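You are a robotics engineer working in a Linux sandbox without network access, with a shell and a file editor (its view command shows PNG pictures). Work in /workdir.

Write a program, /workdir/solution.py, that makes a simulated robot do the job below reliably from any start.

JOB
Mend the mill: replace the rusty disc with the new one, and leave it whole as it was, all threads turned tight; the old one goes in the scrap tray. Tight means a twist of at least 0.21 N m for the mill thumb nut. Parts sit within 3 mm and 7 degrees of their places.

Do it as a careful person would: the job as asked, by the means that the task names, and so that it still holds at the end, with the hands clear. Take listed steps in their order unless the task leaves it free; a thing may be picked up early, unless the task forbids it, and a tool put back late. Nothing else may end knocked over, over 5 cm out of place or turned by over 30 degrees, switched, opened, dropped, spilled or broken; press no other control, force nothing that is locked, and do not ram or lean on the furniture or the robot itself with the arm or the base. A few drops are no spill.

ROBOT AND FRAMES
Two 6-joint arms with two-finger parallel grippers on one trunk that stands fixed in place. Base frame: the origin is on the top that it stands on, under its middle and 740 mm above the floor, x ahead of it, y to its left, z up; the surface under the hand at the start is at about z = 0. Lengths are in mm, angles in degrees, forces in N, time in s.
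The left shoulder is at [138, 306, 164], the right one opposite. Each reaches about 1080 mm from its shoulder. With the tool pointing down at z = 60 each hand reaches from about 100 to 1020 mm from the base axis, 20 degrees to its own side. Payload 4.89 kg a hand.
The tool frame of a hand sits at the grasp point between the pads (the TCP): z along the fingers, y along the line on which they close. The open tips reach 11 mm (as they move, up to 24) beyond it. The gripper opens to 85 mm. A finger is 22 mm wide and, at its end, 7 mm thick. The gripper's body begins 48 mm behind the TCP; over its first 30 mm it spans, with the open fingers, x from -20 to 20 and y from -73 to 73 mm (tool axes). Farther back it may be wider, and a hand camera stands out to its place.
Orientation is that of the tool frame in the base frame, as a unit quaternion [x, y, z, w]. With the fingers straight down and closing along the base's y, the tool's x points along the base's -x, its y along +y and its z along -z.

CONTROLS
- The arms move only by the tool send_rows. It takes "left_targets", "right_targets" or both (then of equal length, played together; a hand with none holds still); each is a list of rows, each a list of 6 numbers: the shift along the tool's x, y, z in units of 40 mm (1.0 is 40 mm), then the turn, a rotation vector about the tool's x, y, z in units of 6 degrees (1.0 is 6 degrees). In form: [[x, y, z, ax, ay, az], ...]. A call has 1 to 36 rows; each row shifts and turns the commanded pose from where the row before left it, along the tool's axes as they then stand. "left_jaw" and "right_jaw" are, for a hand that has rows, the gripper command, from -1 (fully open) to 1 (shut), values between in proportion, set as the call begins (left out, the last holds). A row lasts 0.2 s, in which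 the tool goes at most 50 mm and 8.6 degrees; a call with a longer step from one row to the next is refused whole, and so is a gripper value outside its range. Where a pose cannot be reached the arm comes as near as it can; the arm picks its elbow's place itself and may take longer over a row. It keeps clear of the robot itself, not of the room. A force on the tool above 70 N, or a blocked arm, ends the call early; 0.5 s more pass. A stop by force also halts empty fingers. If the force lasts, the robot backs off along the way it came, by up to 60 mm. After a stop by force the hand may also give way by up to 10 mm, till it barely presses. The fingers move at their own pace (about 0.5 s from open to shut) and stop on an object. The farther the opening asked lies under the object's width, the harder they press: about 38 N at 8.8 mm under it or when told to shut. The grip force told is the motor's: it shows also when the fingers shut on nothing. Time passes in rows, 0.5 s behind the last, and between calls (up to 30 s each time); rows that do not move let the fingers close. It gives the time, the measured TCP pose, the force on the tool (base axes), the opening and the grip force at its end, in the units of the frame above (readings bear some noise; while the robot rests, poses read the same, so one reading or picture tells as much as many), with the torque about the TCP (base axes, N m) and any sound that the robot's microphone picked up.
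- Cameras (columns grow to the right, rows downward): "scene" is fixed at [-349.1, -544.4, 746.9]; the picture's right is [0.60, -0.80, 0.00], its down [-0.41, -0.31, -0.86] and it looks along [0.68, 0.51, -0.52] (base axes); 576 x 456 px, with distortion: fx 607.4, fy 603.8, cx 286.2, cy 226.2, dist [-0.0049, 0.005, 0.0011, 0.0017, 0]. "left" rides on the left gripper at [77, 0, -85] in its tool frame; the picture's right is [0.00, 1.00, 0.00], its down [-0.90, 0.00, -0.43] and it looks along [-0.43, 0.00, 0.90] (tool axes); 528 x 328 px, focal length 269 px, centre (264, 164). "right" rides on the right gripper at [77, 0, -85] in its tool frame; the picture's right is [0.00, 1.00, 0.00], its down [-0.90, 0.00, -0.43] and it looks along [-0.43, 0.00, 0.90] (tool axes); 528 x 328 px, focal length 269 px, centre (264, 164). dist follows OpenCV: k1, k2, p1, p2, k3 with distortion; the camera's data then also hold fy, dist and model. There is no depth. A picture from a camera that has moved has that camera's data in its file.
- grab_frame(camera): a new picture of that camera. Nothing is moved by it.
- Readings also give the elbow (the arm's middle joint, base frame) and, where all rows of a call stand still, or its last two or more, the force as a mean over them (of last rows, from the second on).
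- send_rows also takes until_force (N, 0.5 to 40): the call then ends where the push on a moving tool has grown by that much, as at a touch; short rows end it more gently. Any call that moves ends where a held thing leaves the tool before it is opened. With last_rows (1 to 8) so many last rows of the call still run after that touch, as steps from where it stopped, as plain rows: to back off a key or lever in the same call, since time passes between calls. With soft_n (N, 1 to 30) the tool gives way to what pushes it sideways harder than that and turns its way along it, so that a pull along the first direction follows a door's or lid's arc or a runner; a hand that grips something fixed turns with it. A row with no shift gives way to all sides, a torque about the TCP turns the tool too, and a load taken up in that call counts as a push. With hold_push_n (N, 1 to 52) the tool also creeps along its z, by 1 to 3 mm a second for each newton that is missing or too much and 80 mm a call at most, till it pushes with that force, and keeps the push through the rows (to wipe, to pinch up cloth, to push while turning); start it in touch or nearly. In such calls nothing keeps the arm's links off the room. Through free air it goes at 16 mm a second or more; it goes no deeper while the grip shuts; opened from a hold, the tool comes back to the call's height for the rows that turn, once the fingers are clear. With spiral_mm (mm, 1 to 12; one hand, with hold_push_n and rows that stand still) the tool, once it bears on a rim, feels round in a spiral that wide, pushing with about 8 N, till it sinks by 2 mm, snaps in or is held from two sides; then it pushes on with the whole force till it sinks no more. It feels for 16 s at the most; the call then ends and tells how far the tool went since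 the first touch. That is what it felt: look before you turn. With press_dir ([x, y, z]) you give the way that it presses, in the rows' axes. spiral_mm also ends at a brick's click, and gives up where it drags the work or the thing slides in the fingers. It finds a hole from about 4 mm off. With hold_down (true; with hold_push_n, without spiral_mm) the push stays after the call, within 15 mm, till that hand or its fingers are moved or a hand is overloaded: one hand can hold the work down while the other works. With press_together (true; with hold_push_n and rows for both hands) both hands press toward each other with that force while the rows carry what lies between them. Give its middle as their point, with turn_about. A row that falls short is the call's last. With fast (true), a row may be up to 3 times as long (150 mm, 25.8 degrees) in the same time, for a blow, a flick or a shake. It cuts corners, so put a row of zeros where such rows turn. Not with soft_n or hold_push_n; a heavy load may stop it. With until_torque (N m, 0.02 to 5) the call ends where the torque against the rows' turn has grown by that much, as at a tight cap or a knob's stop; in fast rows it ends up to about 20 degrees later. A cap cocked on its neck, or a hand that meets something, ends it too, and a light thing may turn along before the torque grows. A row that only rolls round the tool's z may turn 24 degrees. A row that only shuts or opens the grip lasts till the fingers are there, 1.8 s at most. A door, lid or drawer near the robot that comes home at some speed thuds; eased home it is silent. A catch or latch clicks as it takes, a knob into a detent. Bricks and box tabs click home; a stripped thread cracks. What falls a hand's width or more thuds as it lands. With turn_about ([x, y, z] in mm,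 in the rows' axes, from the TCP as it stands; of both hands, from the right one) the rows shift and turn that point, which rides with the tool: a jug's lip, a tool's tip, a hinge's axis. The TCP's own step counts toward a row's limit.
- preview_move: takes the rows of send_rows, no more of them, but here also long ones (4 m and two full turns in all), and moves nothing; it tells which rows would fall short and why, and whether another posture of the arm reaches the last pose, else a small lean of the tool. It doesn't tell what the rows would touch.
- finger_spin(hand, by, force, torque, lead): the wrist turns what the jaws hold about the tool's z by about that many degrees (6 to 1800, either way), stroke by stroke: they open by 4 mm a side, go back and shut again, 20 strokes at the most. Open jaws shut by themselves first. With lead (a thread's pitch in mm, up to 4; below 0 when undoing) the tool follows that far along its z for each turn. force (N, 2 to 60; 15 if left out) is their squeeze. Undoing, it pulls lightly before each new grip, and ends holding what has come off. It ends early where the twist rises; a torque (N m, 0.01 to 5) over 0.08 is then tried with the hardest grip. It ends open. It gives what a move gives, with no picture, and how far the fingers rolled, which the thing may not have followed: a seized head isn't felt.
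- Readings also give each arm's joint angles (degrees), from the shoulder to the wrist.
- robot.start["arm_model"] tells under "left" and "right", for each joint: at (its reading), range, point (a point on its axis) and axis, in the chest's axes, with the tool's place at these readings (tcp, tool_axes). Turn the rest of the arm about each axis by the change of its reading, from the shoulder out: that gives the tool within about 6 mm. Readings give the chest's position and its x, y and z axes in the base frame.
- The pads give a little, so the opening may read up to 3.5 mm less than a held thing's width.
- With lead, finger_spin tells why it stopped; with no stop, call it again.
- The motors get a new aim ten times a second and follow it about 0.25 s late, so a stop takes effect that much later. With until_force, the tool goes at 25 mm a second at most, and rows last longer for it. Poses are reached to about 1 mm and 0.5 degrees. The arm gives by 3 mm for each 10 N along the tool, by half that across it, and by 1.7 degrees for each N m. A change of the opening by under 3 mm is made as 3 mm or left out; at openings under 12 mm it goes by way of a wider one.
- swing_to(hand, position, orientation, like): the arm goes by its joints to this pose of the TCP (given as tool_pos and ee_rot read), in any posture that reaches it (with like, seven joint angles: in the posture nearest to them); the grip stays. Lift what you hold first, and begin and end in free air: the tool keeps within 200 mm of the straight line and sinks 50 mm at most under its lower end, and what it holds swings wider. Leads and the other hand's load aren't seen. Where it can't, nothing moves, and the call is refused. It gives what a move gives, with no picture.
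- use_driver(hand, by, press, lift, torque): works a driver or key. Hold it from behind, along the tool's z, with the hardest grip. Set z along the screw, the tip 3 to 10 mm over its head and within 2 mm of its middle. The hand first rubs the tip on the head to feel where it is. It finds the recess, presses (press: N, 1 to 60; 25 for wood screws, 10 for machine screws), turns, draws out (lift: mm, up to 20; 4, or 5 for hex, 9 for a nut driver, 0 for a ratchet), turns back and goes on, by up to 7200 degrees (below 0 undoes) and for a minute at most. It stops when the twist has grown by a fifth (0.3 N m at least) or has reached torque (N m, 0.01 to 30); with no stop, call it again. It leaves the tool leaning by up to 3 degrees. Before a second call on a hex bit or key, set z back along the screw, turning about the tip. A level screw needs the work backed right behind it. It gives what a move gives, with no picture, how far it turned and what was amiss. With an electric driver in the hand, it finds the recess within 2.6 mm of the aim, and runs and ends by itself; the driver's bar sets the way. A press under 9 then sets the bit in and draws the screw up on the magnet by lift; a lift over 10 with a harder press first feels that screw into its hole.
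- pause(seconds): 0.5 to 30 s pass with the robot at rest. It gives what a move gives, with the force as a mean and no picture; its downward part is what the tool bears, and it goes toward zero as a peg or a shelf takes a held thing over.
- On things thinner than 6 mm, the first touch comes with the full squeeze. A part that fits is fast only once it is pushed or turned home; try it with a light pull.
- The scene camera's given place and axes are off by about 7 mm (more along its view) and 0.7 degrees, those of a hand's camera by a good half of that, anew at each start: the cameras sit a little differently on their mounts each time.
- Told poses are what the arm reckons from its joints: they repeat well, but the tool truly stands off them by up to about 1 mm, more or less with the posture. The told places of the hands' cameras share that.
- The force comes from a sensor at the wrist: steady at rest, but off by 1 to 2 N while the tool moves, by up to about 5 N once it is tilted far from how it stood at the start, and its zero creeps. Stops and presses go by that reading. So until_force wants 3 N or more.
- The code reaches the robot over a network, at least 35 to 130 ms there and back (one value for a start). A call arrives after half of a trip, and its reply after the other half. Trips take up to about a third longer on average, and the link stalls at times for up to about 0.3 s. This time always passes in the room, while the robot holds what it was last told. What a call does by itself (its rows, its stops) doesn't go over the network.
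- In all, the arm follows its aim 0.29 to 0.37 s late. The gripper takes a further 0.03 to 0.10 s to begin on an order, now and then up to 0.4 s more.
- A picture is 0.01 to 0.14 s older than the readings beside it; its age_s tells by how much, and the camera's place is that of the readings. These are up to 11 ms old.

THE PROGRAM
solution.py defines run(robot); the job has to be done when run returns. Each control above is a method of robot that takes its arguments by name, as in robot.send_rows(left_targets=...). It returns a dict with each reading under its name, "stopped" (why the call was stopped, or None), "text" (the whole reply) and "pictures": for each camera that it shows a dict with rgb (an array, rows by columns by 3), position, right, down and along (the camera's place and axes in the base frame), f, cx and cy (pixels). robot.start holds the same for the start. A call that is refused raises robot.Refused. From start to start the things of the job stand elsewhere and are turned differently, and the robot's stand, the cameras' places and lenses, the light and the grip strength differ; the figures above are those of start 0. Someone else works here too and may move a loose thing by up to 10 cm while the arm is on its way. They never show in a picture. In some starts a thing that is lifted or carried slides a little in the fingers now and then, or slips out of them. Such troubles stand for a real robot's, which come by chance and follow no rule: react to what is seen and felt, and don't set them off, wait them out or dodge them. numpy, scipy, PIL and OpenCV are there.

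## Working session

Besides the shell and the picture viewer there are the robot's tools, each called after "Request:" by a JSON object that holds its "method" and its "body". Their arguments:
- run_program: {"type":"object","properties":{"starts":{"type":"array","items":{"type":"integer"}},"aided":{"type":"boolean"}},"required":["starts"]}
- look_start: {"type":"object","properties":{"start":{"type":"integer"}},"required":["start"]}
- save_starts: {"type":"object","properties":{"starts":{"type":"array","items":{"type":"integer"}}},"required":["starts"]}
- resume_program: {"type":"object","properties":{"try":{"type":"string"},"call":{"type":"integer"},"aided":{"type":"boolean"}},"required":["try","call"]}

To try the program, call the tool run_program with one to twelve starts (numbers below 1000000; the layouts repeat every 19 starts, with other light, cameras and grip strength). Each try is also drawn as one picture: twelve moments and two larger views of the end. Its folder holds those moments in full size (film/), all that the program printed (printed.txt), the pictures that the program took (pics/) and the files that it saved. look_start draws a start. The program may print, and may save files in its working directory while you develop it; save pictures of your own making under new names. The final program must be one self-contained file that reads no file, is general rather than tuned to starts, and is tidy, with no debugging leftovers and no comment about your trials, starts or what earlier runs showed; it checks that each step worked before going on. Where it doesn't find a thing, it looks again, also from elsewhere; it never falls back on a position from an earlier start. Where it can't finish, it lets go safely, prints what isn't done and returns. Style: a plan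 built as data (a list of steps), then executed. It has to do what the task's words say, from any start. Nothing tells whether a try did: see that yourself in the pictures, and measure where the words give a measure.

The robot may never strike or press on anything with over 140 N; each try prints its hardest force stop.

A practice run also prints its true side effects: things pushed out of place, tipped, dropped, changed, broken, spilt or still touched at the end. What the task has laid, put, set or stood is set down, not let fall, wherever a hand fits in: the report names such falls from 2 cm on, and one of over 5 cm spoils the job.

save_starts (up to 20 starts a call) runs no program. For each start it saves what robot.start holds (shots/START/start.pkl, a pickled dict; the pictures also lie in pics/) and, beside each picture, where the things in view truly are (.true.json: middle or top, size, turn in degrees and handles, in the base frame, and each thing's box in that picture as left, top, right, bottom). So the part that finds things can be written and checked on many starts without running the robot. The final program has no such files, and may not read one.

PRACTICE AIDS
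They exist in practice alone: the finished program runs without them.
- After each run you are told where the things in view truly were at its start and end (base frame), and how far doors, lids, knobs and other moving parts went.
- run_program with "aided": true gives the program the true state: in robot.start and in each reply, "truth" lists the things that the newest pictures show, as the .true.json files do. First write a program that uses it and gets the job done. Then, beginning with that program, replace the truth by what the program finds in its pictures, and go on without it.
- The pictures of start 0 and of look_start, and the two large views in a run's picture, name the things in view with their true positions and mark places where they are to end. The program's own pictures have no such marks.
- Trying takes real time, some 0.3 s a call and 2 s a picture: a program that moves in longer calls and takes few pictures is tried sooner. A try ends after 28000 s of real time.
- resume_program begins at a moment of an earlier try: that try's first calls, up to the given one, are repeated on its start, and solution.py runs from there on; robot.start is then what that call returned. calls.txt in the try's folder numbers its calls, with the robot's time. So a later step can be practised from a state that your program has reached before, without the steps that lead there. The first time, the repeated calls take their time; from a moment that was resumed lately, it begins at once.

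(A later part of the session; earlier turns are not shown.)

```bash
cd /workdir; cat src/c_parts.py
```

```text
# ---------------------------------------------------------------- the parts

@dataclass(frozen=True, eq=False)
class Grip:
    """How a part is held: the hand's pose in the part's frame, and how unwelcome that is."""
    offset: np.ndarray
    yaw: float
    lean: float = 0.0
    cost: float = 0.0
    tipped: object = None    # for a fallen part: the same hold once the hand has tipped it up

    def pose(self, place):
        return Pose(place.pos + about_z(place.turn) @ self.offset, place.turn + self.yaw, self.lean)

    def place(self, pose):
        turn = pose.yaw - self.yaw
        return Place(pose.pos - about_z(turn) @ self.offset, turn)

    def ball(self, part, pose):
        """A ball as wide as the held part that reaches down as far."""
        attitude = pose.rot @ Pose(self.offset, self.yaw, self.lean).rot.T
        return pose.pos + attitude @ (part.looks.middle + part.looks.radius * UP - self.offset), part.looks.radius


@dataclass(frozen=True, eq=False)
class Part:
    """A part as it stands upright, or as it lies after a fall: then it has the same name."""
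    name: str
    looks: Looks
    height: float
    period: float            # it is alike after this turn
    sure: float              # a match of this quality is the part
    doubt: float = 1.5       # its turn is seen to within this
    seat: float = 0          # height of its underside on the mill
    key: float = 0           # how far it stays up there when it is turned wrongly
    spins: bool = False      # on the mill nothing holds it to its turn
    width: float = 0         # between the fingers
    opening: float = 0       # of the fingers on the way to it
    grips: tuple = ()        # those that fit on the mill or tip it up, the better one first
    spare_grips: tuple = ()  # those that only serve to lay it out anew
    aside: tuple = (0, 0)    # where it is best laid down, from the mill, if there is room
    tips_to: object = None   # what a fallen part is once it is tipped up

    def middle(self, place):
        return place.pos + about_z(place.turn) @ self.looks.middle


def upright_grips(offset, *yaws, cost=0):
    return tuple(Grip(offset, yaw, cost=cost) for yaw in yaws)


def rim_grip(yaw, lean, cost=0):
    """The fingertips on a disc's rim, just above its underside."""
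    slant = math.radians(abs(lean))
    offset = vec(-0.15 * lean, 0, 2 + 19.7 * math.cos(slant) + 11 * math.sin(slant))
    return Grip(about_z(yaw) @ offset, yaw, lean, cost)


def tipping_grips(offset, foot, tilt=90, turn=0):
    """Slanted grips from +x. With the hand slanted the other way, the part stands on its point `foot`."""
    tipped = about_z(turn) @ about_y(-tilt) @ (offset - foot)
    return (Grip(offset, 0, 40 - tilt, tipped=Grip(tipped, turn, 40)),
            Grip(offset, 180, 40, cost=5, tipped=Grip(tipped, turn + 180, 40 - tilt)))


def hopper_top(z):
    return [(DARKER, ring(58, z, 48)), (LIGHTER, ring(55, z, 48)), (LIGHTER, tabs(4, 59, 80, z))]


def crank_arm(z):
    return [(RED, line((0, -20, z + 14), (0, -60, z + 14), 8)), (TAN, ring(5, z + 46, 8, y=-80))]


def disc_looks(tint):
    return Looks(
        edges=[(EITHER, ring(28, 16, 32)), (LIGHTER, ring(4.8, 16, 10)), (EITHER, tabs(4.7, 28.5, 37, 11))],
        skirt=[(EITHER, ring(28, 0))],
        core=[(tint, ring(10, 16, 8)), (tint, ring(23, 16, 12)), (GROUND, ring(38, 12, 14))],
        marks=[(tint, mirrored(ring(2, 11, 3, y=32.5)))])


# The hand leans on the mill's discs, so that the spindle passes beside the gripper's body.
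LEANING_GRIPS = (rim_grip(-90, 33), rim_grip(90, 33))
RIM_GRIPS = tuple(rim_grip(90 + skew, lean, 20 + 0.3 * abs(lean) + 0.6 * abs(skew))
                  for skew in (0, 30, -30) for lean in (0, 20, -20))

NUT = Part(
    "thumb nut",
    Looks(edges=[(LIGHTER, ring(4.2, 18, 16)), (DARKER, ring(5.9, 18, 16)), (EITHER, polygon(8, 15.5, 18))],
          skirt=[(LIGHTER, ring(15, 0, 16))],
          core=[(BRASS, ring(5, 18, 8)), (DARK, ring(11, 18, 10))]),
    height=18, period=45, sure=0.23, doubt=23, seat=162, width=29.5, opening=55, aside=(210, 360),
    grips=upright_grips(vec(0, 0, 26), 67.5))
CRANK = Part(
    "crank",
    Looks(edges=[(EITHER, ring(14.5, 18)), (LIGHTER, ring(5.2, 18, 10)), (EITHER, ring(7.8, 52, 10, y=-80)),
                 (EITHER, line((8, -62, 14), (8, -18, 14), 10)), (EITHER, line((-8, -18, 14), (-8, -62, 14), 10))],
          core=[(RED, ring(10, 18, 10)), (GROUND, ring(22, 18, 10))],
          marks=crank_arm(0)),
    height=52, period=360, sure=0.29, seat=144, key=9, spins=True, width=28.8, opening=55, aside=(120, 150),
    grips=upright_grips(vec(0, 0, 27), 90), spare_grips=upright_grips(vec(0, 0, 27), -90, cost=20))
HOPPER = Part(
    "hopper",
    Looks(edges=hopper_top(100),
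          core=[(STEEL, ring(56.5, 100)), (DARK, ring(44, 100, 16)), (GROUND, ring(68, 100, 16))],
          marks=[(DARK, mirrored(line((0, 62, 100), (0, 78, 100))))]),
    height=100, period=180, sure=0.2, seat=39, width=8, opening=35, aside=(300, 450),
    grips=upright_grips(vec(0, 69.5, 100), 90), spare_grips=upright_grips(vec(0, 69.5, 100), -90, cost=20))
AUGER = Part(
    "auger",
    Looks(edges=[(LIGHTER, ring(4.3, 75)), (EITHER, polygon(6, 8.7, 75))],
          core=[(HOLE, ring(1.5, 75, 5)), (STEEL, ring(6.5, 75, 10)), (GROUND, ring(20, 70, 10))]),
    height=75, period=60, sure=0.3, doubt=30, seat=78, key=9, width=29.9, opening=60, aside=(150, 480),
    grips=upright_grips(vec(0, 0, 67.5), -90))
RUNNER = Part(
    "runner",
    Looks(edges=[(EITHER, ring(28, 16, 32)), (LIGHTER, ring(4.3, 25, 10)), (EITHER, polygon(6, 9.2, 25, 2)),
                 *[(LIGHTER, ring(4.3, 16, 6, x, y)) for x, y in ring(21, 0, 6)[:, :2]]],
          skirt=[(LIGHTER, ring(28, 0))],
          core=[(DARK, ring(13, 16, 8)), (DARK, ring(25, 16, 12)), (GROUND, ring(38, 12, 14)),
                (HOLE, ring(1.5, 25, 4))]),
    height=25, period=60, sure=0.23, seat=62, spins=True, width=56, opening=72, aside=(210, 210),
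    grips=LEANING_GRIPS, spare_grips=RIM_GRIPS)
OLD_DISC = Part(
    "rusty disc", disc_looks(RUST),
    height=16, period=180, sure=0.2, seat=46, key=10, width=56, opening=72, aside=(300, 210),
    grips=LEANING_GRIPS, spare_grips=RIM_GRIPS)
NEW_DISC = replace(OLD_DISC, name="new disc", looks=disc_looks(STEEL), sure=0.28)
TRAY = Part(
    "scrap tray",
    Looks(edges=[(EITHER, outline((65, -75, 25), (65, 75, 25), (-65, 75, 25), (-65, -75, 25), (65, -75, 25),
                                  count=10))],
          core=[(YELLOW, ring(40, 25, 12)), (YELLOW, ring(60, 25)), (GREEN, ring(105, 25))]),
    height=25, period=180, sure=0.25)
MILL = Part(
    "mill",
    Looks(edges=hopper_top(139),
          core=[(STEEL, ring(56.5, 139)), (DARK, ring(44, 139, 16)), (DARK, ring(11, 180, 8)),
                (GREEN, ring(85, 139, 12))],
          marks=crank_arm(144)),
    height=180, period=360, sure=0.15)


def fallen(part, looks, height, width, grips, spare_offset, period=360, sure=0.3):
    """A way in which the part may lie after a fall. On its side, its top points along +x."""
    return Part(part.name, looks, height, period, sure, width=width, opening=width + 28, grips=grips,
                spare_grips=upright_grips(spare_offset, 0, 180, cost=20), aside=(210, 180), tips_to=part)


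def crank_on_side(side):
    """Measured from the middle of its knob, with its arm running to that side."""
    arm = [(-21, -8, 20), (-31, -8, 20), (-31, 66, 20), (-31, 94, 15), (-13, 94, 15), (-13, 66, 15), (-21, 64, 20),
           (-21, 14, 20)]
    looks = Looks(edges=[(EITHER, mirrored(outline((21, 0, 13), (21, 8, 13), (8, 13, 13), (-10, 13, 13), count=3))),
                         (EITHER, outline(*(np.array(arm) * (1, side, 1)), count=6))],
                  core=[(TAN, ring(6, 25, 8)), (GROUND, ring(38, 13, 14))],
                  marks=[(RED, line((-26, 0, 22), (-26, 60 * side, 22), 8)), (RED, ring(5, 28, 6, -22, 80 * side))])
    grips = tipping_grips(vec(7, 0, 24.5), foot=vec(-31, 80 * side, 13.5), turn=90 - 90 * side)
    return fallen(CRANK, looks, 29, 26, grips, vec(0, 0, 26))


AUGER_ON_SIDE = fallen(
    AUGER,
    Looks(edges=[(GREENER, mirrored(outline((37.5, 0, 21), (37.5, 6, 19), (27, 9, 19), (5, 11, 19), (-16, 12, 19),
                                            (-37.5, 12, 19), (-37.5, 0, 26)))),
                 *[(EITHER, line((x, -7, 26), (x, 7, 26), 2)) for x in np.arange(-28, -7, 1.5)]],
          core=[(BARE_METAL, ring(6, 26, 8)), (GROUND, ring(50, 10, 14))],
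          marks=[(BARE_METAL, mirrored(outline((34, 2, 22), (-20, 5, 26), (-35, 8, 22)))),
                 (GROUND, mirrored(outline((42, 0, 15), (36, 13, 15), (-35, 20, 15))))]),
    height=30, width=29.5, grips=tipping_grips(vec(8, 0, 24.5), foot=vec(-37.5, 0, 14.5)), spare_offset=vec(-5, 0, 26),
    sure=0.22)
HOPPER_ON_SIDE = fallen(
    HOPPER,
    Looks(edges=[(GREENER, mirrored(outline((47, 57, 60), (34, 57, 58), (-1, 31, 52), (-14, 41, 50), (-49, 41, 45),
                                            (-55, 30, 71), (-57, 0, 83), count=6))),
                 (EITHER, mirrored(outline((47, 55, 75), (42, 35, 104), (39, 0, 116))))],
          core=[(BARE_METAL, ring(20, 85, 12)), (GROUND, ring(95, 50, 16))],
          marks=[(BARE_METAL, mirrored(outline((35, 45, 85), (0, 15, 78), (-20, 28, 75), (-48, 28, 72)))),
                 (GROUND, mirrored(outline((-2, 42, 50), (-50, 50, 42), (-66, 0, 80))))]),
    height=117, width=4, sure=0.17, spare_offset=vec(0, 0, 60),
    grips=tipping_grips(vec(50, 56, 66), foot=vec(-49, 0, 41.5), tilt=80))
NUT_ON_EDGE = fallen(
    NUT,
    Looks(edges=[(EITHER, mirrored(outline((6.5, 0, 27), (6.5, 14.5, 18), (-6.5, 14.5, 18), (-6.5, 7, 27))))],
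          core=[(DARK, ring(3.5, 29, 8)), (GROUND, ring(25, 12, 12))],
          marks=[(BRASS, line((-10, -4, 21), (-10, 4, 21))), (DARK, mirrored(ring(2, 24, 3, y=10)))]),
    height=30, width=29.5, grips=tipping_grips(vec(13, 0, 24.5), foot=vec(-11.5, 0, 15)), spare_offset=vec(0, 0, 28))
NUT_UPSIDE_DOWN = fallen(
    NUT_ON_EDGE,
    Looks(edges=[(LIGHTER, ring(3.9, 18, 16)), (DARKER, ring(8.5, 18, 16)), (EITHER, polygon(8, 15.5, 12, turn=22.5))],
          skirt=[(LIGHTER, ring(15, 0, 16))],
          core=[(BRASS + YELLOW, ring(7, 18, 8)), (DARK, ring(12.5, 13, 10))]),
    height=18, width=29.5, grips=tipping_grips(vec(10, 0, 24.5), foot=vec(-15, 0, 6.5)), spare_offset=vec(0, 0, 25),
    period=45)

FALLEN = (crank_on_side(1), crank_on_side(-1), AUGER_ON_SIDE, HOPPER_ON_SIDE, NUT_ON_EDGE, NUT_UPSIDE_DOWN)
STACK = (OLD_DISC, RUNNER, AUGER, HOPPER, CRANK, NUT)
SPINDLE_TOP = 178
HOUSING_TOP = 56
WALL = 405             # the wall stands a little farther than this behind the mill
CLEARANCE = 40         # between what is carried and what it passes over
ROOM = 12              # is enough beside the hand
HOVER = 240            # the empty hand stays this high on its ways
TRAY_FLOOR = 4
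PITCH = 1.25
THREAD = 6 * PITCH     # the loose nut rests this far above its seat
STROKE = 270           # of the wrist, on the nut
TIGHT = 0.33           # N m, with a margin over what the job asks
ATTEMPTS = 10

WIDE_VIEWS = [Pose(vec(330, -150, 430), 0, -15), Pose(vec(330, 250, 430), 0, -15)]
BENCH_VIEWS = [vec(170, 150, 430), vec(170, 400, 430), vec(0, -100, 430)]                 # from the mill
SPOTS = lattice(np.arange(-210, 331, 30), np.arange(-300, 511, 30), [0])                  # from the mill
RIGHT_ARM_WAY = [Pose(vec(480, -480, 480), -10), Pose(vec(330, -800, 480), -55), Pose(vec(60, -880, 480), -90)]
```

```bash
cd /workdir; head -c 29000 src/d_job.py
```

```text
# ---------------------------------------------------------------- the work

class Mender:
    """The steps of the job. Each one can be begun again after `recover`, wherever its part has got to."""

    def __init__(self, robot):
        self.robot = robot
        self.arm = Arm(robot, "left")
        self.right_arm = Arm(robot, "right")
        self.mount = np.zeros(6)
        self.bench = Bench()
        self.mill = None         # the foot of the spindle
        self.wall = np.inf       # how far ahead the arm may go
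        self.mounted = {}        # the places of the parts on the mill
        self.lying = {}          # those of the loose things on the bench
        self.mill_grips = {}     # how each part is held on the mill
        self.held = None         # the part in the fingers
        self.grip = None         # how it lies there
        self.misses = Counter()  # how often each grip has failed

    def others(self, part=None):
        """The places of all things but this part."""
        places = {**self.lying, **self.mounted}
        return {other: places[other] for other in places if not part or other.name != part.name}

    def forget(self, part):
        self.mounted.pop(part, None)
        self.lying = {other: place for other, place in self.lying.items() if other.name != part.name}

    def main_grip(self, part):
        return self.mill_grips.get(part) or part.grips[0]

    # -- moving

    def bulk(self, pose):
        """Balls round the end of the arm and round what it holds."""
        return self.arm.balls(pose, self.arm.width) + ([self.grip.ball(self.held, pose)] if self.held else [])

    def past_wall(self, pose):
        return max(0, *(middle[0] + radius - self.wall for middle, radius in self.arm.balls(pose)))

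    def clear_over(self, poses):
        """These poses, drawn back from the wall and brought to the lowest height at which the hand passes freely."""
        bench, floor = self.bench.with_parts(self.others()), 0 if self.held else HOVER
        poses = [replace(pose, pos=pose.pos - vec(self.past_wall(pose), 0)) for pose in poses]
        return [pose.at_height(max(pose.pos[2] + bench.rise(self.bulk(pose)), floor)) for pose in poses]

    def route(self, target):
        """Straight up, across no higher than need be, and straight down to the target."""
        line = [self.arm.aim, *self.arm.way_to(target, 20)]
        start, end = line[0], line[-1]
        if apart(start.pos, end.pos) < 30 and math.hypot(end.yaw - start.yaw, end.lean - start.lean) < 20:
            return spaced(line, STRIDE)
        across, steps = self.clear_over(line), np.arange(len(line))
        lowest = np.array([pose.pos[2] for pose in across])
        lowest[[0, -1]] = np.maximum(lowest[[0, -1]], (start.pos[2], end.pos[2]))
        heights = (lowest - 30 * np.abs(steps - steps[:, None])).max(axis=1)
        return spaced([start, *(pose.at_height(z) for pose, z in zip(across, heights)), end], STRIDE)

    def reaches(self, target):
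        return not self.past_wall(target) and self.arm.can_follow(self.route(target))

    def travel(self, target):
        """Goes to the target. A held part is first drawn gently off the spindle."""
        arm = self.arm
        rise = SPINDLE_TOP + 12 - self.underside() if self.held and self.over_spindle() else 0
        if rise > 0 and arm.feel(arm.aim.raised(rise), 30, step=5):
            raise Trouble(f"the {self.held.name} does not come off")
        arm.move_along(self.route(target))

    # -- looking

    def look(self):
        self.arm.send([Arm.STILL])
        return Picture(self.robot.grab_frame(camera="left")["pictures"]["left"], self.mount)

    def bench_views(self):
        return [Pose(self.mill.pos + shift, 0, -10) for shift in BENCH_VIEWS]

    def recognise(self, picture, part, near, reach):
        """How and where the part lies in the picture, and how sure that is: from 1 on, it is sure.

        As far as the picture bears out what was known, that holds.
        """
        finds = []
        for form in (part, *(form for form in FALLEN if form.name == part.name)):
            place, quality = locate(picture, form, near, reach)
            known = self.lying.get(form)
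            if known and abs(nearest(place.turn - known.turn, 0, form.period)) <= form.doubt:
                place = replace(place, turn=known.turn)
            if known and apart(place.pos, known.pos) < 2.5 and quality > 0.5 * form.sure:
                return form, replace(place, pos=known.pos), 1
            taken = any(apart(place.pos, other.pos) < 15 for other in self.others(part).values())
            finds.append((form, place, 0 if taken else quality / form.sure))
        return max(finds, key=lambda find: find[2])

    def guesses(self, part):
        """Where the part may be: at its last place, or wherever a wide view of the bench suggests it."""
        yield from [place.pos for form, place in self.lying.items() if form.name == part.name]
        for view in WIDE_VIEWS + self.bench_views():
            self.travel(view)
            picture = self.look()
            _, place, sureness = self.recognise(picture, part, picture.target, 450)
            if sureness > 0.6:
                yield place.pos

    def sight(self, part, near, again=False):
        """Looks for the part from above this point; tells how and where it lies, or None."""
        yaw = self.mill.turn + self.mill_grips.get(part, LEANING_GRIPS[0]).yaw
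        views = self.clear_over([Pose(near + shift, yaw) for shift in (vec(0, 0), vec(90, 0), vec(90, 90))])
        view = next(filter(self.reaches, views), None)
        if not view:
            return None
        self.travel(view)
        picture = self.look()
        self.bench.add(picture)
        form, place, sureness = self.recognise(picture, part, near, 150)
        if sureness > 0.6 and apart(place.pos, near) > 30 and not again:
            return self.sight(part, place.pos, again=True)
        return (form, place) if sureness >= 1 else None

    def sightings(self, part):
        return filter(None, (self.sight(part, near) for near in self.guesses(part)))

    def find(self, part):
        for form, place in self.sightings(part):
            self.forget(part)
            self.lying[form] = place
            return place
        raise Trouble(f"the {part.name} is not to be seen")

    def has_slid(self):
        pose = self.arm.pose
        return abs(slide_of(self.look(), self.held, self.grip.place(pose), pose)) > 5.5

    # -- taking up

    def underside(self):
        return self.grip.place(self.arm.pose).pos[2]

    def shut_on(self, part, pose, top):
        """Comes down from above that height and shuts the fingers; tells whether they have the part."""
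        arm = self.arm
        self.travel(pose.at_height(top + 35))
        arm.jaws(part.opening)
        if arm.feel(pose, 6):
            if arm.pos[2] > pose.pos[2] + TRAY_FLOOR + 2:
                raise Trouble(f"the fingers met something on the way to the {part.name}")
            pose = pose.at_height(arm.pos[2] + 2)
        arm.settle(pose)
        arm.jaws(0)
        return abs(arm.width - part.width) < 3

    def hold(self, part, grip):
        self.forget(part)
        self.held, self.grip = (part.tips_to, grip.tipped) if grip.tipped else (part, grip)
        self.arm.least_width = part.width - 4

    def best_grip(self, part, place):
        """The grip on a lying part that the arm gets to with the most room for the hand, with its pose; or None."""
        self.bench.cap(part.middle(place), part.looks.radius + 12, 0)
        bench, options = self.bench.with_parts(self.others(part)), []
        grips = part.grips if part.tips_to else [self.mill_grips[part]]
        for turn in np.arange(place.turn, place.turn + 359, part.period):
            for grip in (*grips, *part.spare_grips):
                pose = grip.pose(replace(place, turn=turn))
                room = bench.room(self.arm.balls(pose, part.opening))
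                detour = abs(nearest(turn - self.mill.turn, 0, 360))
                if room > (-25 if grip.cost >= 20 else -10):
                    options.append((grip.cost + 15 * self.misses[grip] + 0.05 * detour - 3 * room, grip, pose))
        options.sort(key=lambda option: option[0])
        return next(((grip, pose) for _, grip, pose in options if self.reaches(pose)), None)

    def take_from_bench(self, part):
        for form, place in self.sightings(part):
            choice = self.best_grip(form, place)
            if choice:
                grip, pose = choice
                self.forget(part)
                self.lying[form] = place
                self.misses[grip] += 1
                if not self.shut_on(form, pose, form.height):
                    raise Trouble(f"the fingers did not get the {part.name}")
                self.misses[grip] -= 1
                return self.hold(form, grip)
        if part in self.lying and apart(self.lying[part].pos, self.mill.pos) < 15:
            self.forget(part)
            self.mounted[part] = self.rest_of(part)
        raise Trouble(f"the {part.name} is not to be found within reach")

    def take_from_mill(self, part):
        grip = self.mill_grips[part]
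        if not self.shut_on(part, grip.pose(self.mounted[part]), SPINDLE_TOP):
            self.forget(part)
            self.lying[part] = self.mill
            raise Trouble(f"the {part.name} is not on the mill")
        self.hold(part, grip)

    def pick(self, part):
        """Gets hold of the part wherever it is."""
        if part in self.mounted:
            self.take_from_mill(part)
        elif self.held is not part:
            self.take_from_bench(part)

    def fetch(self, part):
        """Gets hold of the part in the grip that fits on the mill. If it lies awkwardly, it is laid out anew first."""
        for _ in range(5):
            self.take_from_bench(part)
            if self.grip is self.mill_grips[part]:
                return
            self.set_down(self.free_spot(near=self.arm.pos))
        raise Trouble(f"the {part.name} keeps lying awkwardly")

    # -- putting down

    def over_spindle(self):
        return apart(self.grip.place(self.arm.pose).pos, self.mill.pos) < 15

    def rest_of(self, part):
        """Where a part comes to rest when it is let down over the spindle."""
        return self.mill.raised(part.seat + (THREAD if part is NUT else 0))

    def let_go(self):
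        """Opens the fingers and draws them clear, noting where that leaves the part."""
        arm, part = self.arm, self.held
        place = self.grip.place(arm.pose)
        if self.over_spindle():
            self.mounted[part] = replace(self.rest_of(part), turn=place.turn if part is NUT else self.mill.turn)
        else:
            self.lying[part] = replace(place, pos=vec(*place.pos[:2]))
        self.held, arm.least_width = None, 0
        arm.move(arm.aim.at_height(arm.pos[2] + 0.6))
        arm.jaws(part.opening)
        top = SPINDLE_TOP if part in self.mounted else part.height
        arm.move(arm.aim.at_height(max(top + 45, arm.pos[2] + 20)))

    def set_down(self, place):
        """Lowers the held part till it bears on what lies under it, and lets go."""
        pose = self.grip.pose(place)
        self.travel(pose.raised(CLEARANCE))
        if not self.arm.feel(pose.raised(-12), 5, step=3):
            raise Trouble(f"the {self.held.name} did not come to rest")
        if self.underside() > place.pos[2] + 12 and not self.has_slid():
            self.bench.pile(place.pos, 40, self.underside())
            raise Trouble(f"something lies under the {self.held.name}")
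        self.let_go()

    def free_spot(self, near=None):
        """A place on the bench with room for the held part and for the hand, now and when it comes back."""
        part, bench = self.held, self.bench.with_parts(self.others())
        near = self.mill.pos + vec(*part.aside) if near is None else near
        present = self.grip.place(self.arm.pose).turn

        def cost(place):
            askew, swing = nearest(place.turn - self.mill.turn, 0, part.period), nearest(place.turn - present, 0, 360)
            return math.dist(place.pos, near) + abs(askew) + 0.3 * abs(swing)

        def poses(place):
            return self.grip.pose(place), self.main_grip(part).pose(place.turned_near(self.mill.turn, part.period))

        def roomy(place):
            return bench.room([self.grip.ball(part, poses(place)[0])]) >= ROOM and all(
                bench.room(self.arm.balls(pose, part.opening)) >= ROOM and not self.past_wall(pose)
                for pose in poses(place))

        spots = self.mill.pos + SPOTS
        reach = apart(spots, self.arm.base)
        spots = spots[(spots[:, 0] > 180) & (reach > 300) & (reach < 850) & (apart(spots, self.mill.pos) > 170)]
        places = [Place(spot, self.mill.turn + turn) for spot in spots for turn in range(0, 360, 45)]
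        for place in islice(filter(roomy, sorted(places, key=cost)), 300):
            if all(map(self.reaches, poses(place))):
                return place
        raise Trouble(f"there is no room for the {part.name}")

    def thread_on(self):
        """Lowers the held part over the spindle till it is home, feeling for the hole and for the key."""
        arm, part = self.arm, self.held
        place = self.rest_of(part)
        above = self.grip.pose(place).raised(SPINDLE_TOP - place.pos[2])
        self.travel(above.raised(40))
        if self.has_slid():
            raise Trouble(f"the {part.name} has slid in the fingers")
        arm.settle(above.raised(25))
        twists = iter((6, -6, 12, -12, 18, -18, 24, -24, 30))
        for _ in range(15):
            entered = self.underside() < SPINDLE_TOP - 14
            arm.feel(self.grip.pose(place).raised(-5), 12 if entered else 6, step=5)
            gap = self.underside() - place.pos[2]
            if gap < 3.5:
                return
            if not entered and self.underside() < SPINDLE_TOP - 14:
                continue
            if self.has_slid():
                raise Trouble(f"the {part.name} has slid in the fingers")
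            if abs(gap - part.key) < 2.5:
                place = replace(place, turn=self.mill.turn + next(twists, 0))
                arm.move(arm.aim.raised(3))
                arm.move(self.grip.pose(place).at_height(arm.aim.pos[2]))
            else:
                arm.spiral(5, 8)
                place = replace(place, pos=vec(*self.grip.place(arm.pose).pos[:2], place.pos[2]))
        raise Trouble(f"the {part.name} does not go home")

    def turn_true(self):
        """Turns the held part on its seat till it is seen to stand as it did at first."""
        arm, part = self.arm, self.held
        for _ in range(3):
            seen, _ = locate(self.look(), part, self.rest_of(part).pos, 1)
            error = nearest(seen.turn - self.mill.turn, 0, part.period)
            if abs(error) < 2.5:
                return
            if abs(error) > 20:
                break
            place = self.grip.place(arm.pose)
            arm.move(self.grip.pose(replace(place, turn=place.turn - error)).raised(0.5))
        raise Trouble(f"the {part.name} sits turned")

    # -- the nut

    def grip_nut(self, stroke):
        """Shuts the fingers on the nut's flats, with the wrist wound back for that stroke."""
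        arm, place = self.arm, self.mounted[NUT]
        self.travel(Pose(self.mill.pos + (SPINDLE_TOP + 45) * UP, arm.aim.yaw))
        grip = self.mill_grips[NUT]
        grip = replace(grip, yaw=nearest(grip.yaw, arm.aim.yaw - arm.wind - stroke / 2 - place.turn, NUT.period))
        arm.move(grip.pose(place).at_height(SPINDLE_TOP + 45))
        if not self.shut_on(NUT, grip.pose(place), SPINDLE_TOP):
            raise Trouble("the fingers did not get the thumb nut")
        return grip

    def turn_nut(self, stroke, **options):
        """Turns the nut along its thread; tells whether the stroke ran to its end."""
        arm, place = self.arm, self.mounted[NUT]
        before = arm.wind
        done = arm.roll(stroke, -PITCH * stroke / 360, **options)
        turned = stroke if done else arm.wind - before
        height = np.clip(place.pos[2] + PITCH * turned / 360, NUT.seat, NUT.seat + THREAD + PITCH)
        self.mounted[NUT] = Place(vec(*place.pos[:2], height), place.turn + turned)
        return done

    def regrip_nut(self, grip, stroke):
        """Opens, winds the wrist back and shuts again; tells the new grip."""
        arm, grip = self.arm, replace(grip, yaw=grip.yaw - stroke)
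        arm.jaws(42)
        arm.roll(-stroke)
        arm.settle(grip.pose(self.mounted[NUT]))
        arm.jaws(0)
        if abs(arm.width - NUT.width) > 3:
            raise Trouble("the fingers lost the thumb nut")
        return grip

    # -- the steps

    def clear_right_arm(self):
        for pose in [self.right_arm.aim.at_height(480), *RIGHT_ARM_WAY]:
            self.right_arm.move(pose)

    def find_mill(self):
        """Finds the mill, then looks at it from four sides, which also tells how the camera sits."""
        self.mount, pictures = np.zeros(6), []
        for view in WIDE_VIEWS:
            self.travel(view)
            pictures.append(self.look())
        mill, quality = max((locate(picture, MILL, picture.target, 400) for picture in pictures), key=lambda f: f[1])
        if quality > MILL.sure:
            self.travel(Pose(mill.pos + 310 * UP))
            pictures.append(self.look())
            mill, quality = locate(pictures[-1], MILL, mill.pos, 50)
        if quality < MILL.sure:
            raise Trouble("the mill is not to be seen")
        for shift, yaw, lean in ((vec(0, 0, 225), 90, 0), (vec(0, 0, 225), -90, 0), (vec(30, 0, 280), 0, -20)):
            self.travel(Pose(mill.pos + shift, yaw, lean))
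            pictures.append(self.look())
        mount, mill, misfit = calibrate(pictures[len(WIDE_VIEWS):], mill.turned_near(0, 360))
        if misfit > 0.8:
            raise Trouble("the views of the mill do not agree")
        self.mount, self.mill, self.wall = mount, mill, mill.pos[0] + WALL
        self.mounted = {part: mill.raised(part.seat) for part in STACK}
        for picture in pictures:
            picture.remount(mount)
            self.bench.add(picture)
        self.bench.cap(mill.pos, 115, HOUSING_TOP)
        self.bench.pile(mill.pos, 60, HOUSING_TOP)
        self.bench.pile(mill.pos, 15, SPINDLE_TOP)

    def survey(self):
        """Maps the free bench and finds the scrap tray."""
        for view in self.bench_views():
            self.travel(view)
            picture = self.look()
            self.bench.add(picture)
            tray, quality = locate(picture, TRAY, picture.target, 450)
            if quality > TRAY.sure and TRAY not in self.lying:
                self.lying[TRAY] = tray.turned_near(self.mill.turn, TRAY.period)
        tray = self.lying.get(TRAY) or self.find(TRAY)
        self.bench.cap(tray.pos, TRAY.looks.radius + 15, TRAY.height)

    def choose_grips(self):
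        """Picks for each part a grip that the arm reaches on the mill, if possible with play to either side."""
        for part in (*STACK, NEW_DISC):
            def reach(grip):
                places = [Place(self.mill.pos + part.seat * UP, self.mill.turn + twist) for twist in (0, 7, -7)]
                return [self.reaches(grip.pose(place)) for place in places]

            self.mill_grips[part] = max(part.grips, key=reach)

    def unscrew(self):
        """Undoes the nut till it follows a light pull."""
        arm = self.arm
        grip = self.grip_nut(STROKE)
        for _ in range(13):
            if not self.turn_nut(STROKE):
                raise Trouble("the thumb nut does not turn")
            near_end = self.mounted[NUT].pos[2] > NUT.seat + THREAD - 2 * PITCH
            if near_end and not arm.feel(arm.aim.raised(6), 7, step=2) and arm.width > NUT.width - 3:
                return self.hold(NUT, grip)
            grip = self.regrip_nut(grip, STROKE)
        raise Trouble("the thumb nut does not come off its thread")

    def lay_aside(self, part):
        self.pick(part)
        self.set_down(self.free_spot())
        self.find(part)

    def scrap(self):
        tray = self.find(TRAY)
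        self.pick(OLD_DISC)
        bench = self.bench.with_parts(self.others(TRAY))
        places = [Place(tray.pos + TRAY_FLOOR * UP, self.mill.turn + turn) for turn in (0, 45, -45, 90, -90, 135, 180)]
        places.sort(key=lambda place: -bench.room(self.arm.balls(self.grip.pose(place))[2:]))
        place = next((place for place in places if self.reaches(self.grip.pose(place))), None)
        if not place:
            raise Trouble("the scrap tray is out of reach")
        self.set_down(place)
        if apart(self.find(OLD_DISC).pos, self.find(TRAY).pos) > 30:
            raise Trouble("the rusty disc missed the scrap tray")

    def put_on(self, part):
        if part in self.mounted:
            self.lay_aside(part)
        self.fetch(part)
        self.thread_on()
        if part.spins:
            self.turn_true()
        self.let_go()

    def tighten(self):
        """Runs the nut down till the twist rises, then draws it tight by small turns."""
        arm = self.arm
        grip = self.grip_nut(-STROKE)
        for _ in range(13):
            near_end = self.mounted[NUT].pos[2] < NUT.seat + 1.6 * PITCH
            if not self.turn_nut(-STROKE, step=9 if near_end else 22.5, until_torque=0.12):
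                break
            grip = self.regrip_nut(grip, -STROKE)
        else:
            raise Trouble("the thumb nut does not take its thread")
        for _ in range(15):
            if not self.turn_nut(-4, step=2) or arm.twist > TIGHT:
                break
        if arm.twist < TIGHT:
            raise Trouble("the thumb nut does not draw tight")
        self.withdraw()
        if self.mounted[NUT].pos[2] > NUT.seat + 2 * PITCH:
            raise Trouble("the thumb nut binds above its seat")

    def check_mill(self):
        self.travel(Pose(self.mill.pos + 310 * UP))
        place, quality = locate(self.look(), MILL, self.mill.pos, 20)
        self.travel(WIDE_VIEWS[-1])
        turned = abs(nearest(place.turn - self.mill.turn, 0, 360))
        if quality < MILL.sure or apart(place.pos, self.mill.pos) > 3 or turned > 7:
            raise Trouble("the mill does not look as it did")

    # -- when something goes wrong

    def withdraw(self):
        """Opens the empty fingers a little and draws them straight up."""
        arm = self.arm
        arm.jaws(min(max(arm.width + 14, 35), 85))
        arm.move(arm.aim.at_height(max(arm.pos[2], HOVER)))

    def fingers_empty(self):
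        self.arm.jaws(0)
        on_spindle = apart(self.arm.pos, self.mill.pos) < 15 and self.arm.pos[2] < SPINDLE_TOP + 25
        return self.arm.width < (11 if on_spindle else 3)

    def recover(self):
        """Leaves the hand empty, open and high up. A held part goes to a free spot or, failing that, straight down."""
        for tries_left in (3, 2, 1, 0):
            try:
                if self.held and self.fingers_empty():
                    self.let_go()
                elif self.held and tries_left > 1:
                    self.set_down(self.free_spot())
                elif self.held:
                    self.arm.feel(self.arm.aim.at_height(10), 5)
                    self.let_go()
                return self.withdraw()
            except Trouble:
                continue


PLAN = [
    ("move the right arm out of the way", Mender.clear_right_arm),
    ("find the mill", Mender.find_mill),
    ("look over the bench", Mender.survey),
    ("choose how to hold the parts", Mender.choose_grips),
    ("undo the thumb nut", Mender.unscrew),
    ("take off the thumb nut", Mender.lay_aside, NUT),
    ("take off the crank", Mender.lay_aside, CRANK),
    ("take off the hopper", Mender.lay_aside, HOPPER),
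    ("take off the auger", Mender.lay_aside, AUGER),
    ("take off the runner", Mender.lay_aside, RUNNER),
    ("put the rusty disc in the scrap tray", Mender.scrap),
    ("put on the new disc", Mender.put_on, NEW_DISC),
    ("put on the runner", Mender.put_on, RUNNER),
    ("put on the auger", Mender.put_on, AUGER),
    ("put on the hopper", Mender.put_on, HOPPER),
    ("put on the crank", Mender.put_on, CRANK),
    ("put on the thumb nut", Mender.put_on, NUT),
    ("screw the thumb nut tight", Mender.tighten),
    ("check the mill and draw the hand clear", Mender.check_mill),
]


def succeeds(mender, title, step, *arguments):
    for _ in range(ATTEMPTS):
        try:
            step(mender, *arguments)
            return True
        except Trouble as trouble:
            print(f"Could not {title}: {trouble}.")
            mender.recover()
    return False


def run(robot):
    mender = Mender(robot)
    for number, step in enumerate(PLAN):
        if not succeeds(mender, *step):
            print("Not done: " + "; ".join(title for title, *_ in PLAN[number:]) + ".")
            return
    print("The mill is mended.")
```

```bash
cd /workdir; cat dev/log.py; cat dev/exp_fall.py; cat dev/res.py; cat dev/ed.py; cat dev/data.py dev/show.py dev/forms.py; ls runs | tail -30
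```

```text
# ---- development only
import pickle, sys
NAMES = {'thumb nut':'mill thumb nut','crank':'mill crank','hopper':'corn hopper','auger':'feed auger','runner':'mill runner','rusty disc':'rusty disc','new disc':'new disc','scrap tray':'scrap tray','mill':'corn hopper'}
class Tap:
    def __init__(s, robot):
        s.r = robot; s.start = robot.start; s.Refused = robot.Refused; s.n = 0; s.k = 0; s.f = open('log.txt','w',buffering=1); s.truth = {}; s.seen = {}; s.m = None; s.last = robot.start
        s.keep(robot.start)
    def keep(s, r):
        s.seen = {t['name']: t for t in r.get('truth') or []}; s.truth.update(s.seen)
    def __getattr__(s, name):
        def call(**k):
            who = []; f = sys._getframe(1)
            while f and len(who) < 4:
                if f.f_code.co_name not in ('wrapped', '<genexpr>', 'follow'): who.append(f.f_code.co_name)
                f = f.f_back
            s.n += 1
            r = getattr(s.r, name)(**k)
            if name == 'grab_frame':
                s.keep(r); s.k += 1; p = dict(r['pictures'][k['camera']]); m = s.m
                p['rgb'] = cv2.imencode('.png', p['rgb'][:, :, ::-1])[1].tobytes()
                held = getattr(m.held, 'name', None)
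                pickle.dump(dict(pic=p, truth=r.get('truth'), pos=m.arm.pos, rot=m.arm.rot, width=m.arm.width, held=held, who=who, step=s.step_, call=s.n,
                                 grip=m.grip and (m.grip.offset, m.grip.yaw, m.grip.lean), mount=m.mount, mill=m.mill and (m.mill.pos, m.mill.turn),
                                 lying={q.name: (l.pos, l.turn) for q, l in m.lying.items()}), open('p%03d.pkl' % s.k, 'wb'))
                o = ''
                if held and NAMES[held] in s.seen:
                    t = true_place(held, s.seen); e = m.grip.place(m.arm.pose)
                    o = 'HELD %s off %s turn %.1f tilt %s' % (held, np.round(about_z(-m.arm.pose.yaw) @ (t.pos - e.pos), 1), nearest(t.turn - e.turn, 0, m.held.period), s.seen[NAMES[held]]['tilt'])
                print(s.n, 'PIC p%03d' % s.k, who[1:3], o, file=s.f)
            elif name != 'preview_move':
                h = 'right' if 'right_targets' in k else 'left'; R = Rotation.from_quat(r[h+'_ee_rot']).as_matrix(); s.last = r
                ex = {a: b for a, b in r.items() if not a.startswith(('left_', 'right_', 'chest', 'pictures', 'truth', 'text', 'arm_model', 't', 'stopped')) and 'allow' not in a}
                st = (r['stopped'] or '').replace('(left hand)', '').replace('the force on the tool changed by as much as was asked', 'FORCE').replace('; the commanded pose is now the measured one', '')
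                if who[1] != 'look' or st or ex: print(s.n, 't%.0f' % r['t'], '<'.join(who[1:]), r[h+'_tool_pos'], 'yaw %.1f tilt %.1f' % (math.degrees(math.atan2(-R[0,1], R[1,1])), math.degrees(math.acos(min(1, -R[2,2])))), 'F', r[h+'_contact_force'], 'T', r[h+'_torque'][2], 'w', r[h+'_width'], st[:160], ex or '', file=s.f)
            elif 'every row is in reach' not in r['text']: print(s.n, 'preview', who[2:], r['text'][:140].replace('\n',' '), file=s.f)
            return r
        return call
    step_ = ''
def true_place(name, truth):
    t = truth[NAMES[name]]; turn = t['yaw'] + 90; p = vec(*t['centre'][:2], t['foot_top_z'][0])
    if name == 'crank': p = p + about_z(turn) @ vec(0, 39.75)
    return Place(p, turn)
TAP = []
def note(text):
    if TAP: print('   #', text, file=TAP[0].f)
_init = Mender.__init__
def init(self, robot): _init(self, robot); robot.m = self
Mender.__init__ = init
_succeeds = succeeds
def succeeds(mender, title, step, *a):
    TAP[0].step_ = title; note('STEP ' + title)
    def wrapped(*a):
        try: step(*a)
        except Trouble as t: note('TROUBLE %s' % t); raise
    return _succeeds(mender, title, wrapped, *a)
_locate = locate
def locate(picture, part, near, reach, depth_step=0):
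    p, q = _locate(picture, part, near, reach, depth_step)
    if TAP and sys._getframe(1).f_code.co_name not in ('calibrate', 'fit_at'):
        s = TAP[0]; o = ''
        if NAMES[part.name] in s.truth:
            t = true_place(part.name, s.truth) if not part.tips_to else Place(vec(*s.truth[NAMES[part.name]]['centre'][:2]) - part.middle(p) + p.pos, p.turn); o = 'err %s %.1f tilt %s%s' % (np.round(p.pos - t.pos, 1), nearest(p.turn - t.turn, 0, part.period), s.truth[NAMES[part.name]]['tilt'], '' if NAMES[part.name] in s.seen else ' (not in view)')
        k = s.m.lying.get(part)
        note('LOCATE %s%s q %.2f at %s %.0f reach %d %s %s' % (part.name, ' form%d' % FALLEN.index(part) if part.tips_to else '', q, np.round(p.pos[:2], 1), p.turn, reach, 'known %.1f %.1f' % (apart(k.pos, p.pos), nearest(p.turn - k.turn, 0, part.period)) if k else '', o))
    return p, q
_calibrate = calibrate
def calibrate(*a):
    r = _calibrate(*a); note('CALIBRATE mount %s mill %s %.1f misfit %.2f' % (np.round(r[0], 1), np.round(r[1].pos[:2], 1), r[1].turn, r[2])); return r
_slide_of = slide_of
def slide_of(*a):
    r = _slide_of(*a); note('SLIDE %s %.1f' % (a[1].name, r)); return r
def _spy(name):
    old = getattr(Mender, name)
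    def wrapped(self, *a, **k):
        r = old(self, *a, **k); note('%s %s' % (name.upper(), (np.round(r.pos - self.mill.pos)[:2], round(r.turn)) if isinstance(r, Place) else r and (r[0].yaw, r[0].lean, 'tip' if r[0].tipped else '', round(r[1].yaw)))); return r
    setattr(Mender, name, wrapped)
_spy('free_spot'); _spy('best_grip')
_run = run
def run(robot): TAP[:] = [Tap(robot)]; _run(TAP[0])


# ---- experiment: forced drops and recovery
def drop_on_way(m, target, rng, lo=0.0, hi=1.0):
    arm = m.arm; part = m.held
    rise = SPINDLE_TOP + 12 - m.underside() if m.over_spindle() else 0
    if rise > 0: arm.feel(arm.aim.raised(rise), 30, step=5)
    way = m.route(target); k = int(min(len(way) - 2, rng.uniform(lo, hi) * len(way)))
    if k > 0: arm.follow(way[:k])
    arm.least_width = 0
    arm.follow(way[max(k, 0):k + 2], left_jaw=1 - 2 * min(85, arm.width + 7) / 85)
    note('XDROP %s from z %.0f at %s' % (part.name, m.underside(), np.round(arm.pos - m.mill.pos)[:2]))
    arm.move(arm.aim.raised(25)); m.recover()
def xfetch(m, part):
    t0 = m.robot.n; first = [None]
    for a in range(4):
        try:
            if part in m.mounted: m.lay_aside(part)
            m.fetch(part); note('XRESULT %s ok attempts %d calls %d' % (part.name, a + 1, m.robot.n - t0)); return True
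        except Trouble as t:
            note('TROUBLE %s' % t); m.recover()
    t = m.robot.truth[NAMES[part.name]]
    note('XRESULT %s FAILED at %s tilt %s' % (part.name, np.round(t['centre'] - m.mill.pos), t['tilt'])); return False
def xpart(m, part, cycles):
    rng = m.rng
    m.pick(part)
    if not cycles: m.set_down(m.free_spot()); return
    for c in range(cycles):
        if c == 0 and part is not NUT: drop_on_way(m, m.grip.pose(m.free_spot()).raised(40), rng, 0, 0.6)
        else:
            spot = m.free_spot(m.mill.pos + vec(rng.uniform(120, 260), rng.uniform(50, 330)))
            m.travel(m.grip.pose(spot).raised(190))
            drop_on_way(m, replace(m.arm.aim, pos=m.arm.aim.pos + about_z(rng.uniform(0, 360)) @ vec(29, 0, -70)), rng, 0, 0.1)
        if not xfetch(m, part): return
    m.set_down(m.free_spot())
def xinit(m): m.rng = np.random.default_rng(int(m.robot.start['pictures']['left']['rgb'].sum()))
ATTEMPTS = 2
CYCLES = ((NUT, 3), (CRANK, 3), (HOPPER, 0), (AUGER, 3))
PLAN = PLAN[:5] + [('x', xinit)] + [('drop ' + p.name, xpart, p, c) for p, c in CYCLES]
import sys,glob,re
for f in sorted(glob.glob('/workdir/runs/%s*/log.txt'%sys.argv[1])):
    print(f.split('/')[-2]); cur=''; tilt=False
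    for l in open(f):
        l=l.strip()
        if '# XDROP' in l: cur='  '+l[8:].replace('from ',''); tilt=True
        elif cur and '# LOCATE' in l and tilt and 'not in view' not in l: cur+=' tilt '+l.split('tilt')[-1].strip(); tilt=False
        elif cur and 'BEST_GRIP' in l: cur+=' ['+re.sub(r"[()' ]|np\.\w+",'',l.split('BEST_GRIP')[1])+']'
        elif '# TROUBLE' in l: cur+=' !'+l[10:60]
        elif 'XRESULT' in l: print(cur[:330],'=>',' '.join(l.split()[2:]).replace('thumb nut','').replace('crank','').replace('auger','').replace('hopper','')); cur=''
    if cur: print(cur[:300])
def sub(path, *pairs):
    path='/workdir/'+path; s=open(path).read()
    for a,b in pairs:
        if isinstance(a,tuple): a=s[s.index(a[0]):s.index(a[1],s.index(a[0]))] if a[1] else s[s.index(a[0]):]
        assert s.count(a)==1,(path,a,s.count(a))
        s=s.replace(a,b)
    open(path,'w').write(s)
import pickle,glob,cv2,numpy as np,sys
def lib():
    g={'__name__':'lib'}; import types; m=types.ModuleType('lib'); sys.modules['lib']=m
    exec(''.join(open(f).read() for f in sorted(glob.glob('/workdir/src/*.py')))+open('/workdir/dev/log.py').read(),m.__dict__); return m
def load(f):
    d=pickle.load(open(f,'rb'))
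    if isinstance(d['pic']['rgb'],bytes): d['pic']['rgb']=cv2.imdecode(np.frombuffer(d['pic']['rgb'],np.uint8),1)[:,:,::-1].copy()
    d['T']={t['name']:t for t in d.get('truth') or []}; d['file']=f
    return d
from data import *
L=lib()
def overlay(d,P,part,place,text=''):
    im=cv2.resize(d['pic']['rgb'][:,:,::-1],None,fx=2,fy=2,interpolation=cv2.INTER_CUBIC)
    if part is not None:
        for u in P.project(place.pos+part.looks.edges[:,:3]@L.about_z(place.turn).T): cv2.circle(im,(int(u[0]*2+1),int(u[1]*2+1)),1,(255,0,255),-1)
    cv2.putText(im,d['file'][-24:]+' '+text,(5,20),0,.6,(0,255,255),2); return im
def sheet(ims,cols,name='/workdir/v/a.png',scale=1):
    while len(ims)%cols: ims.append(ims[0]*0)
    cv2.imwrite(name,cv2.resize(np.vstack([np.hstack(ims[i:i+cols]) for i in range(0,len(ims),cols)]),None,fx=scale,fy=scale,interpolation=cv2.INTER_AREA))
if __name__=='__main__':
    sheet([overlay(load('/workdir/runs/'+f+'.pkl'),None,None,None) for f in sys.argv[2:]],int(sys.argv[1]),scale=.5)
from show import *
from multiprocessing import Pool
name=sys.argv[1]; part=[p for p in (L.NUT,L.CRANK,L.AUGER,L.HOPPER) if p.name==name][0]
forms=[part]+[f for f in L.FALLEN if f.name==name]
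def job(f):
    d=load(f); t=d['T'].get(L.NAMES[name])
    if not t or d['held'] or d['mill'] is None or t['foot_top_z'][0]>30: return
    P=L.Picture(d['pic'],d['mount']); c=np.array(t['centre']); u=P.project(c); dist=P.local(c)[2]
    if not(30<u[0]<498 and 30<u[1]<240): return
    if t['tilt']<8 and hash(f[-20:])%12: return
    wide=P.position[2]>450
    res=[L.locate(P,fm,P.target if wide else L.vec(c[0]+20,c[1]-30),450 if wide else 150) for fm in forms]
    k=int(np.argmax([q/fm.sure for (p,q),fm in zip(res,forms)])); p,q=res[k]
    im=None
    if t['tilt']>=8:
        big=overlay(d,P,forms[k],p); R=int(2*(forms[k].looks.radius+18)*P.focal/dist)
        M=np.array([[128/R,0,128-128/R*2*u[0]],[0,128/R,128-128/R*2*u[1]]]); im=cv2.warpAffine(big,M,(256,256))
        cv2.putText(im,'%s k%d q%.2f'%(f[-11:-4],k,q),(3,14),0,.5,(0,255,255),1)
    return '%s tilt %3d d%3d %s -> %d  q %s err %.0f'%(f[-20:-4],t['tilt'],dist,'W' if wide else ' ',k,' '.join('%.2f'%q for _,q in res),L.apart(forms[k].middle(p),c))+(' dir %.0f'%L.nearest(p.turn-t['yaw']-(-90 if f[-11:-9] in('23','45') else 90),0,360) if name=='auger' else ''),im,t['tilt']
with Pool(8) as pool: R=[r for r in pool.map(job,sorted(glob.glob('/workdir/runs/02[0-9]*/p*.pkl'))) if r]
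F=[r for r in R if r[2]>=8]; U=[r for r in R if r[2]<8]
for r in F[::max(1,len(F)//24)]+U[::max(1,len(U)//8)]: print(r[0])
sheet([r[1] for r in F[::max(1,len(F)//20)]][:20],5)
020_start20
020_start21
020_start22
020_start23
020_start24
020_start25
020_start26
020_start31
020_start32
020_start33
020_start34
021_start38
021_start39
021_start40
021_start43
021_start44
021_start45
021_start46
021_start47
021_start48
021_start49
021_start50
021_start55
022_start20
022_start31
022_start34
023_start38
023_start39
023_start40
023_start43
```

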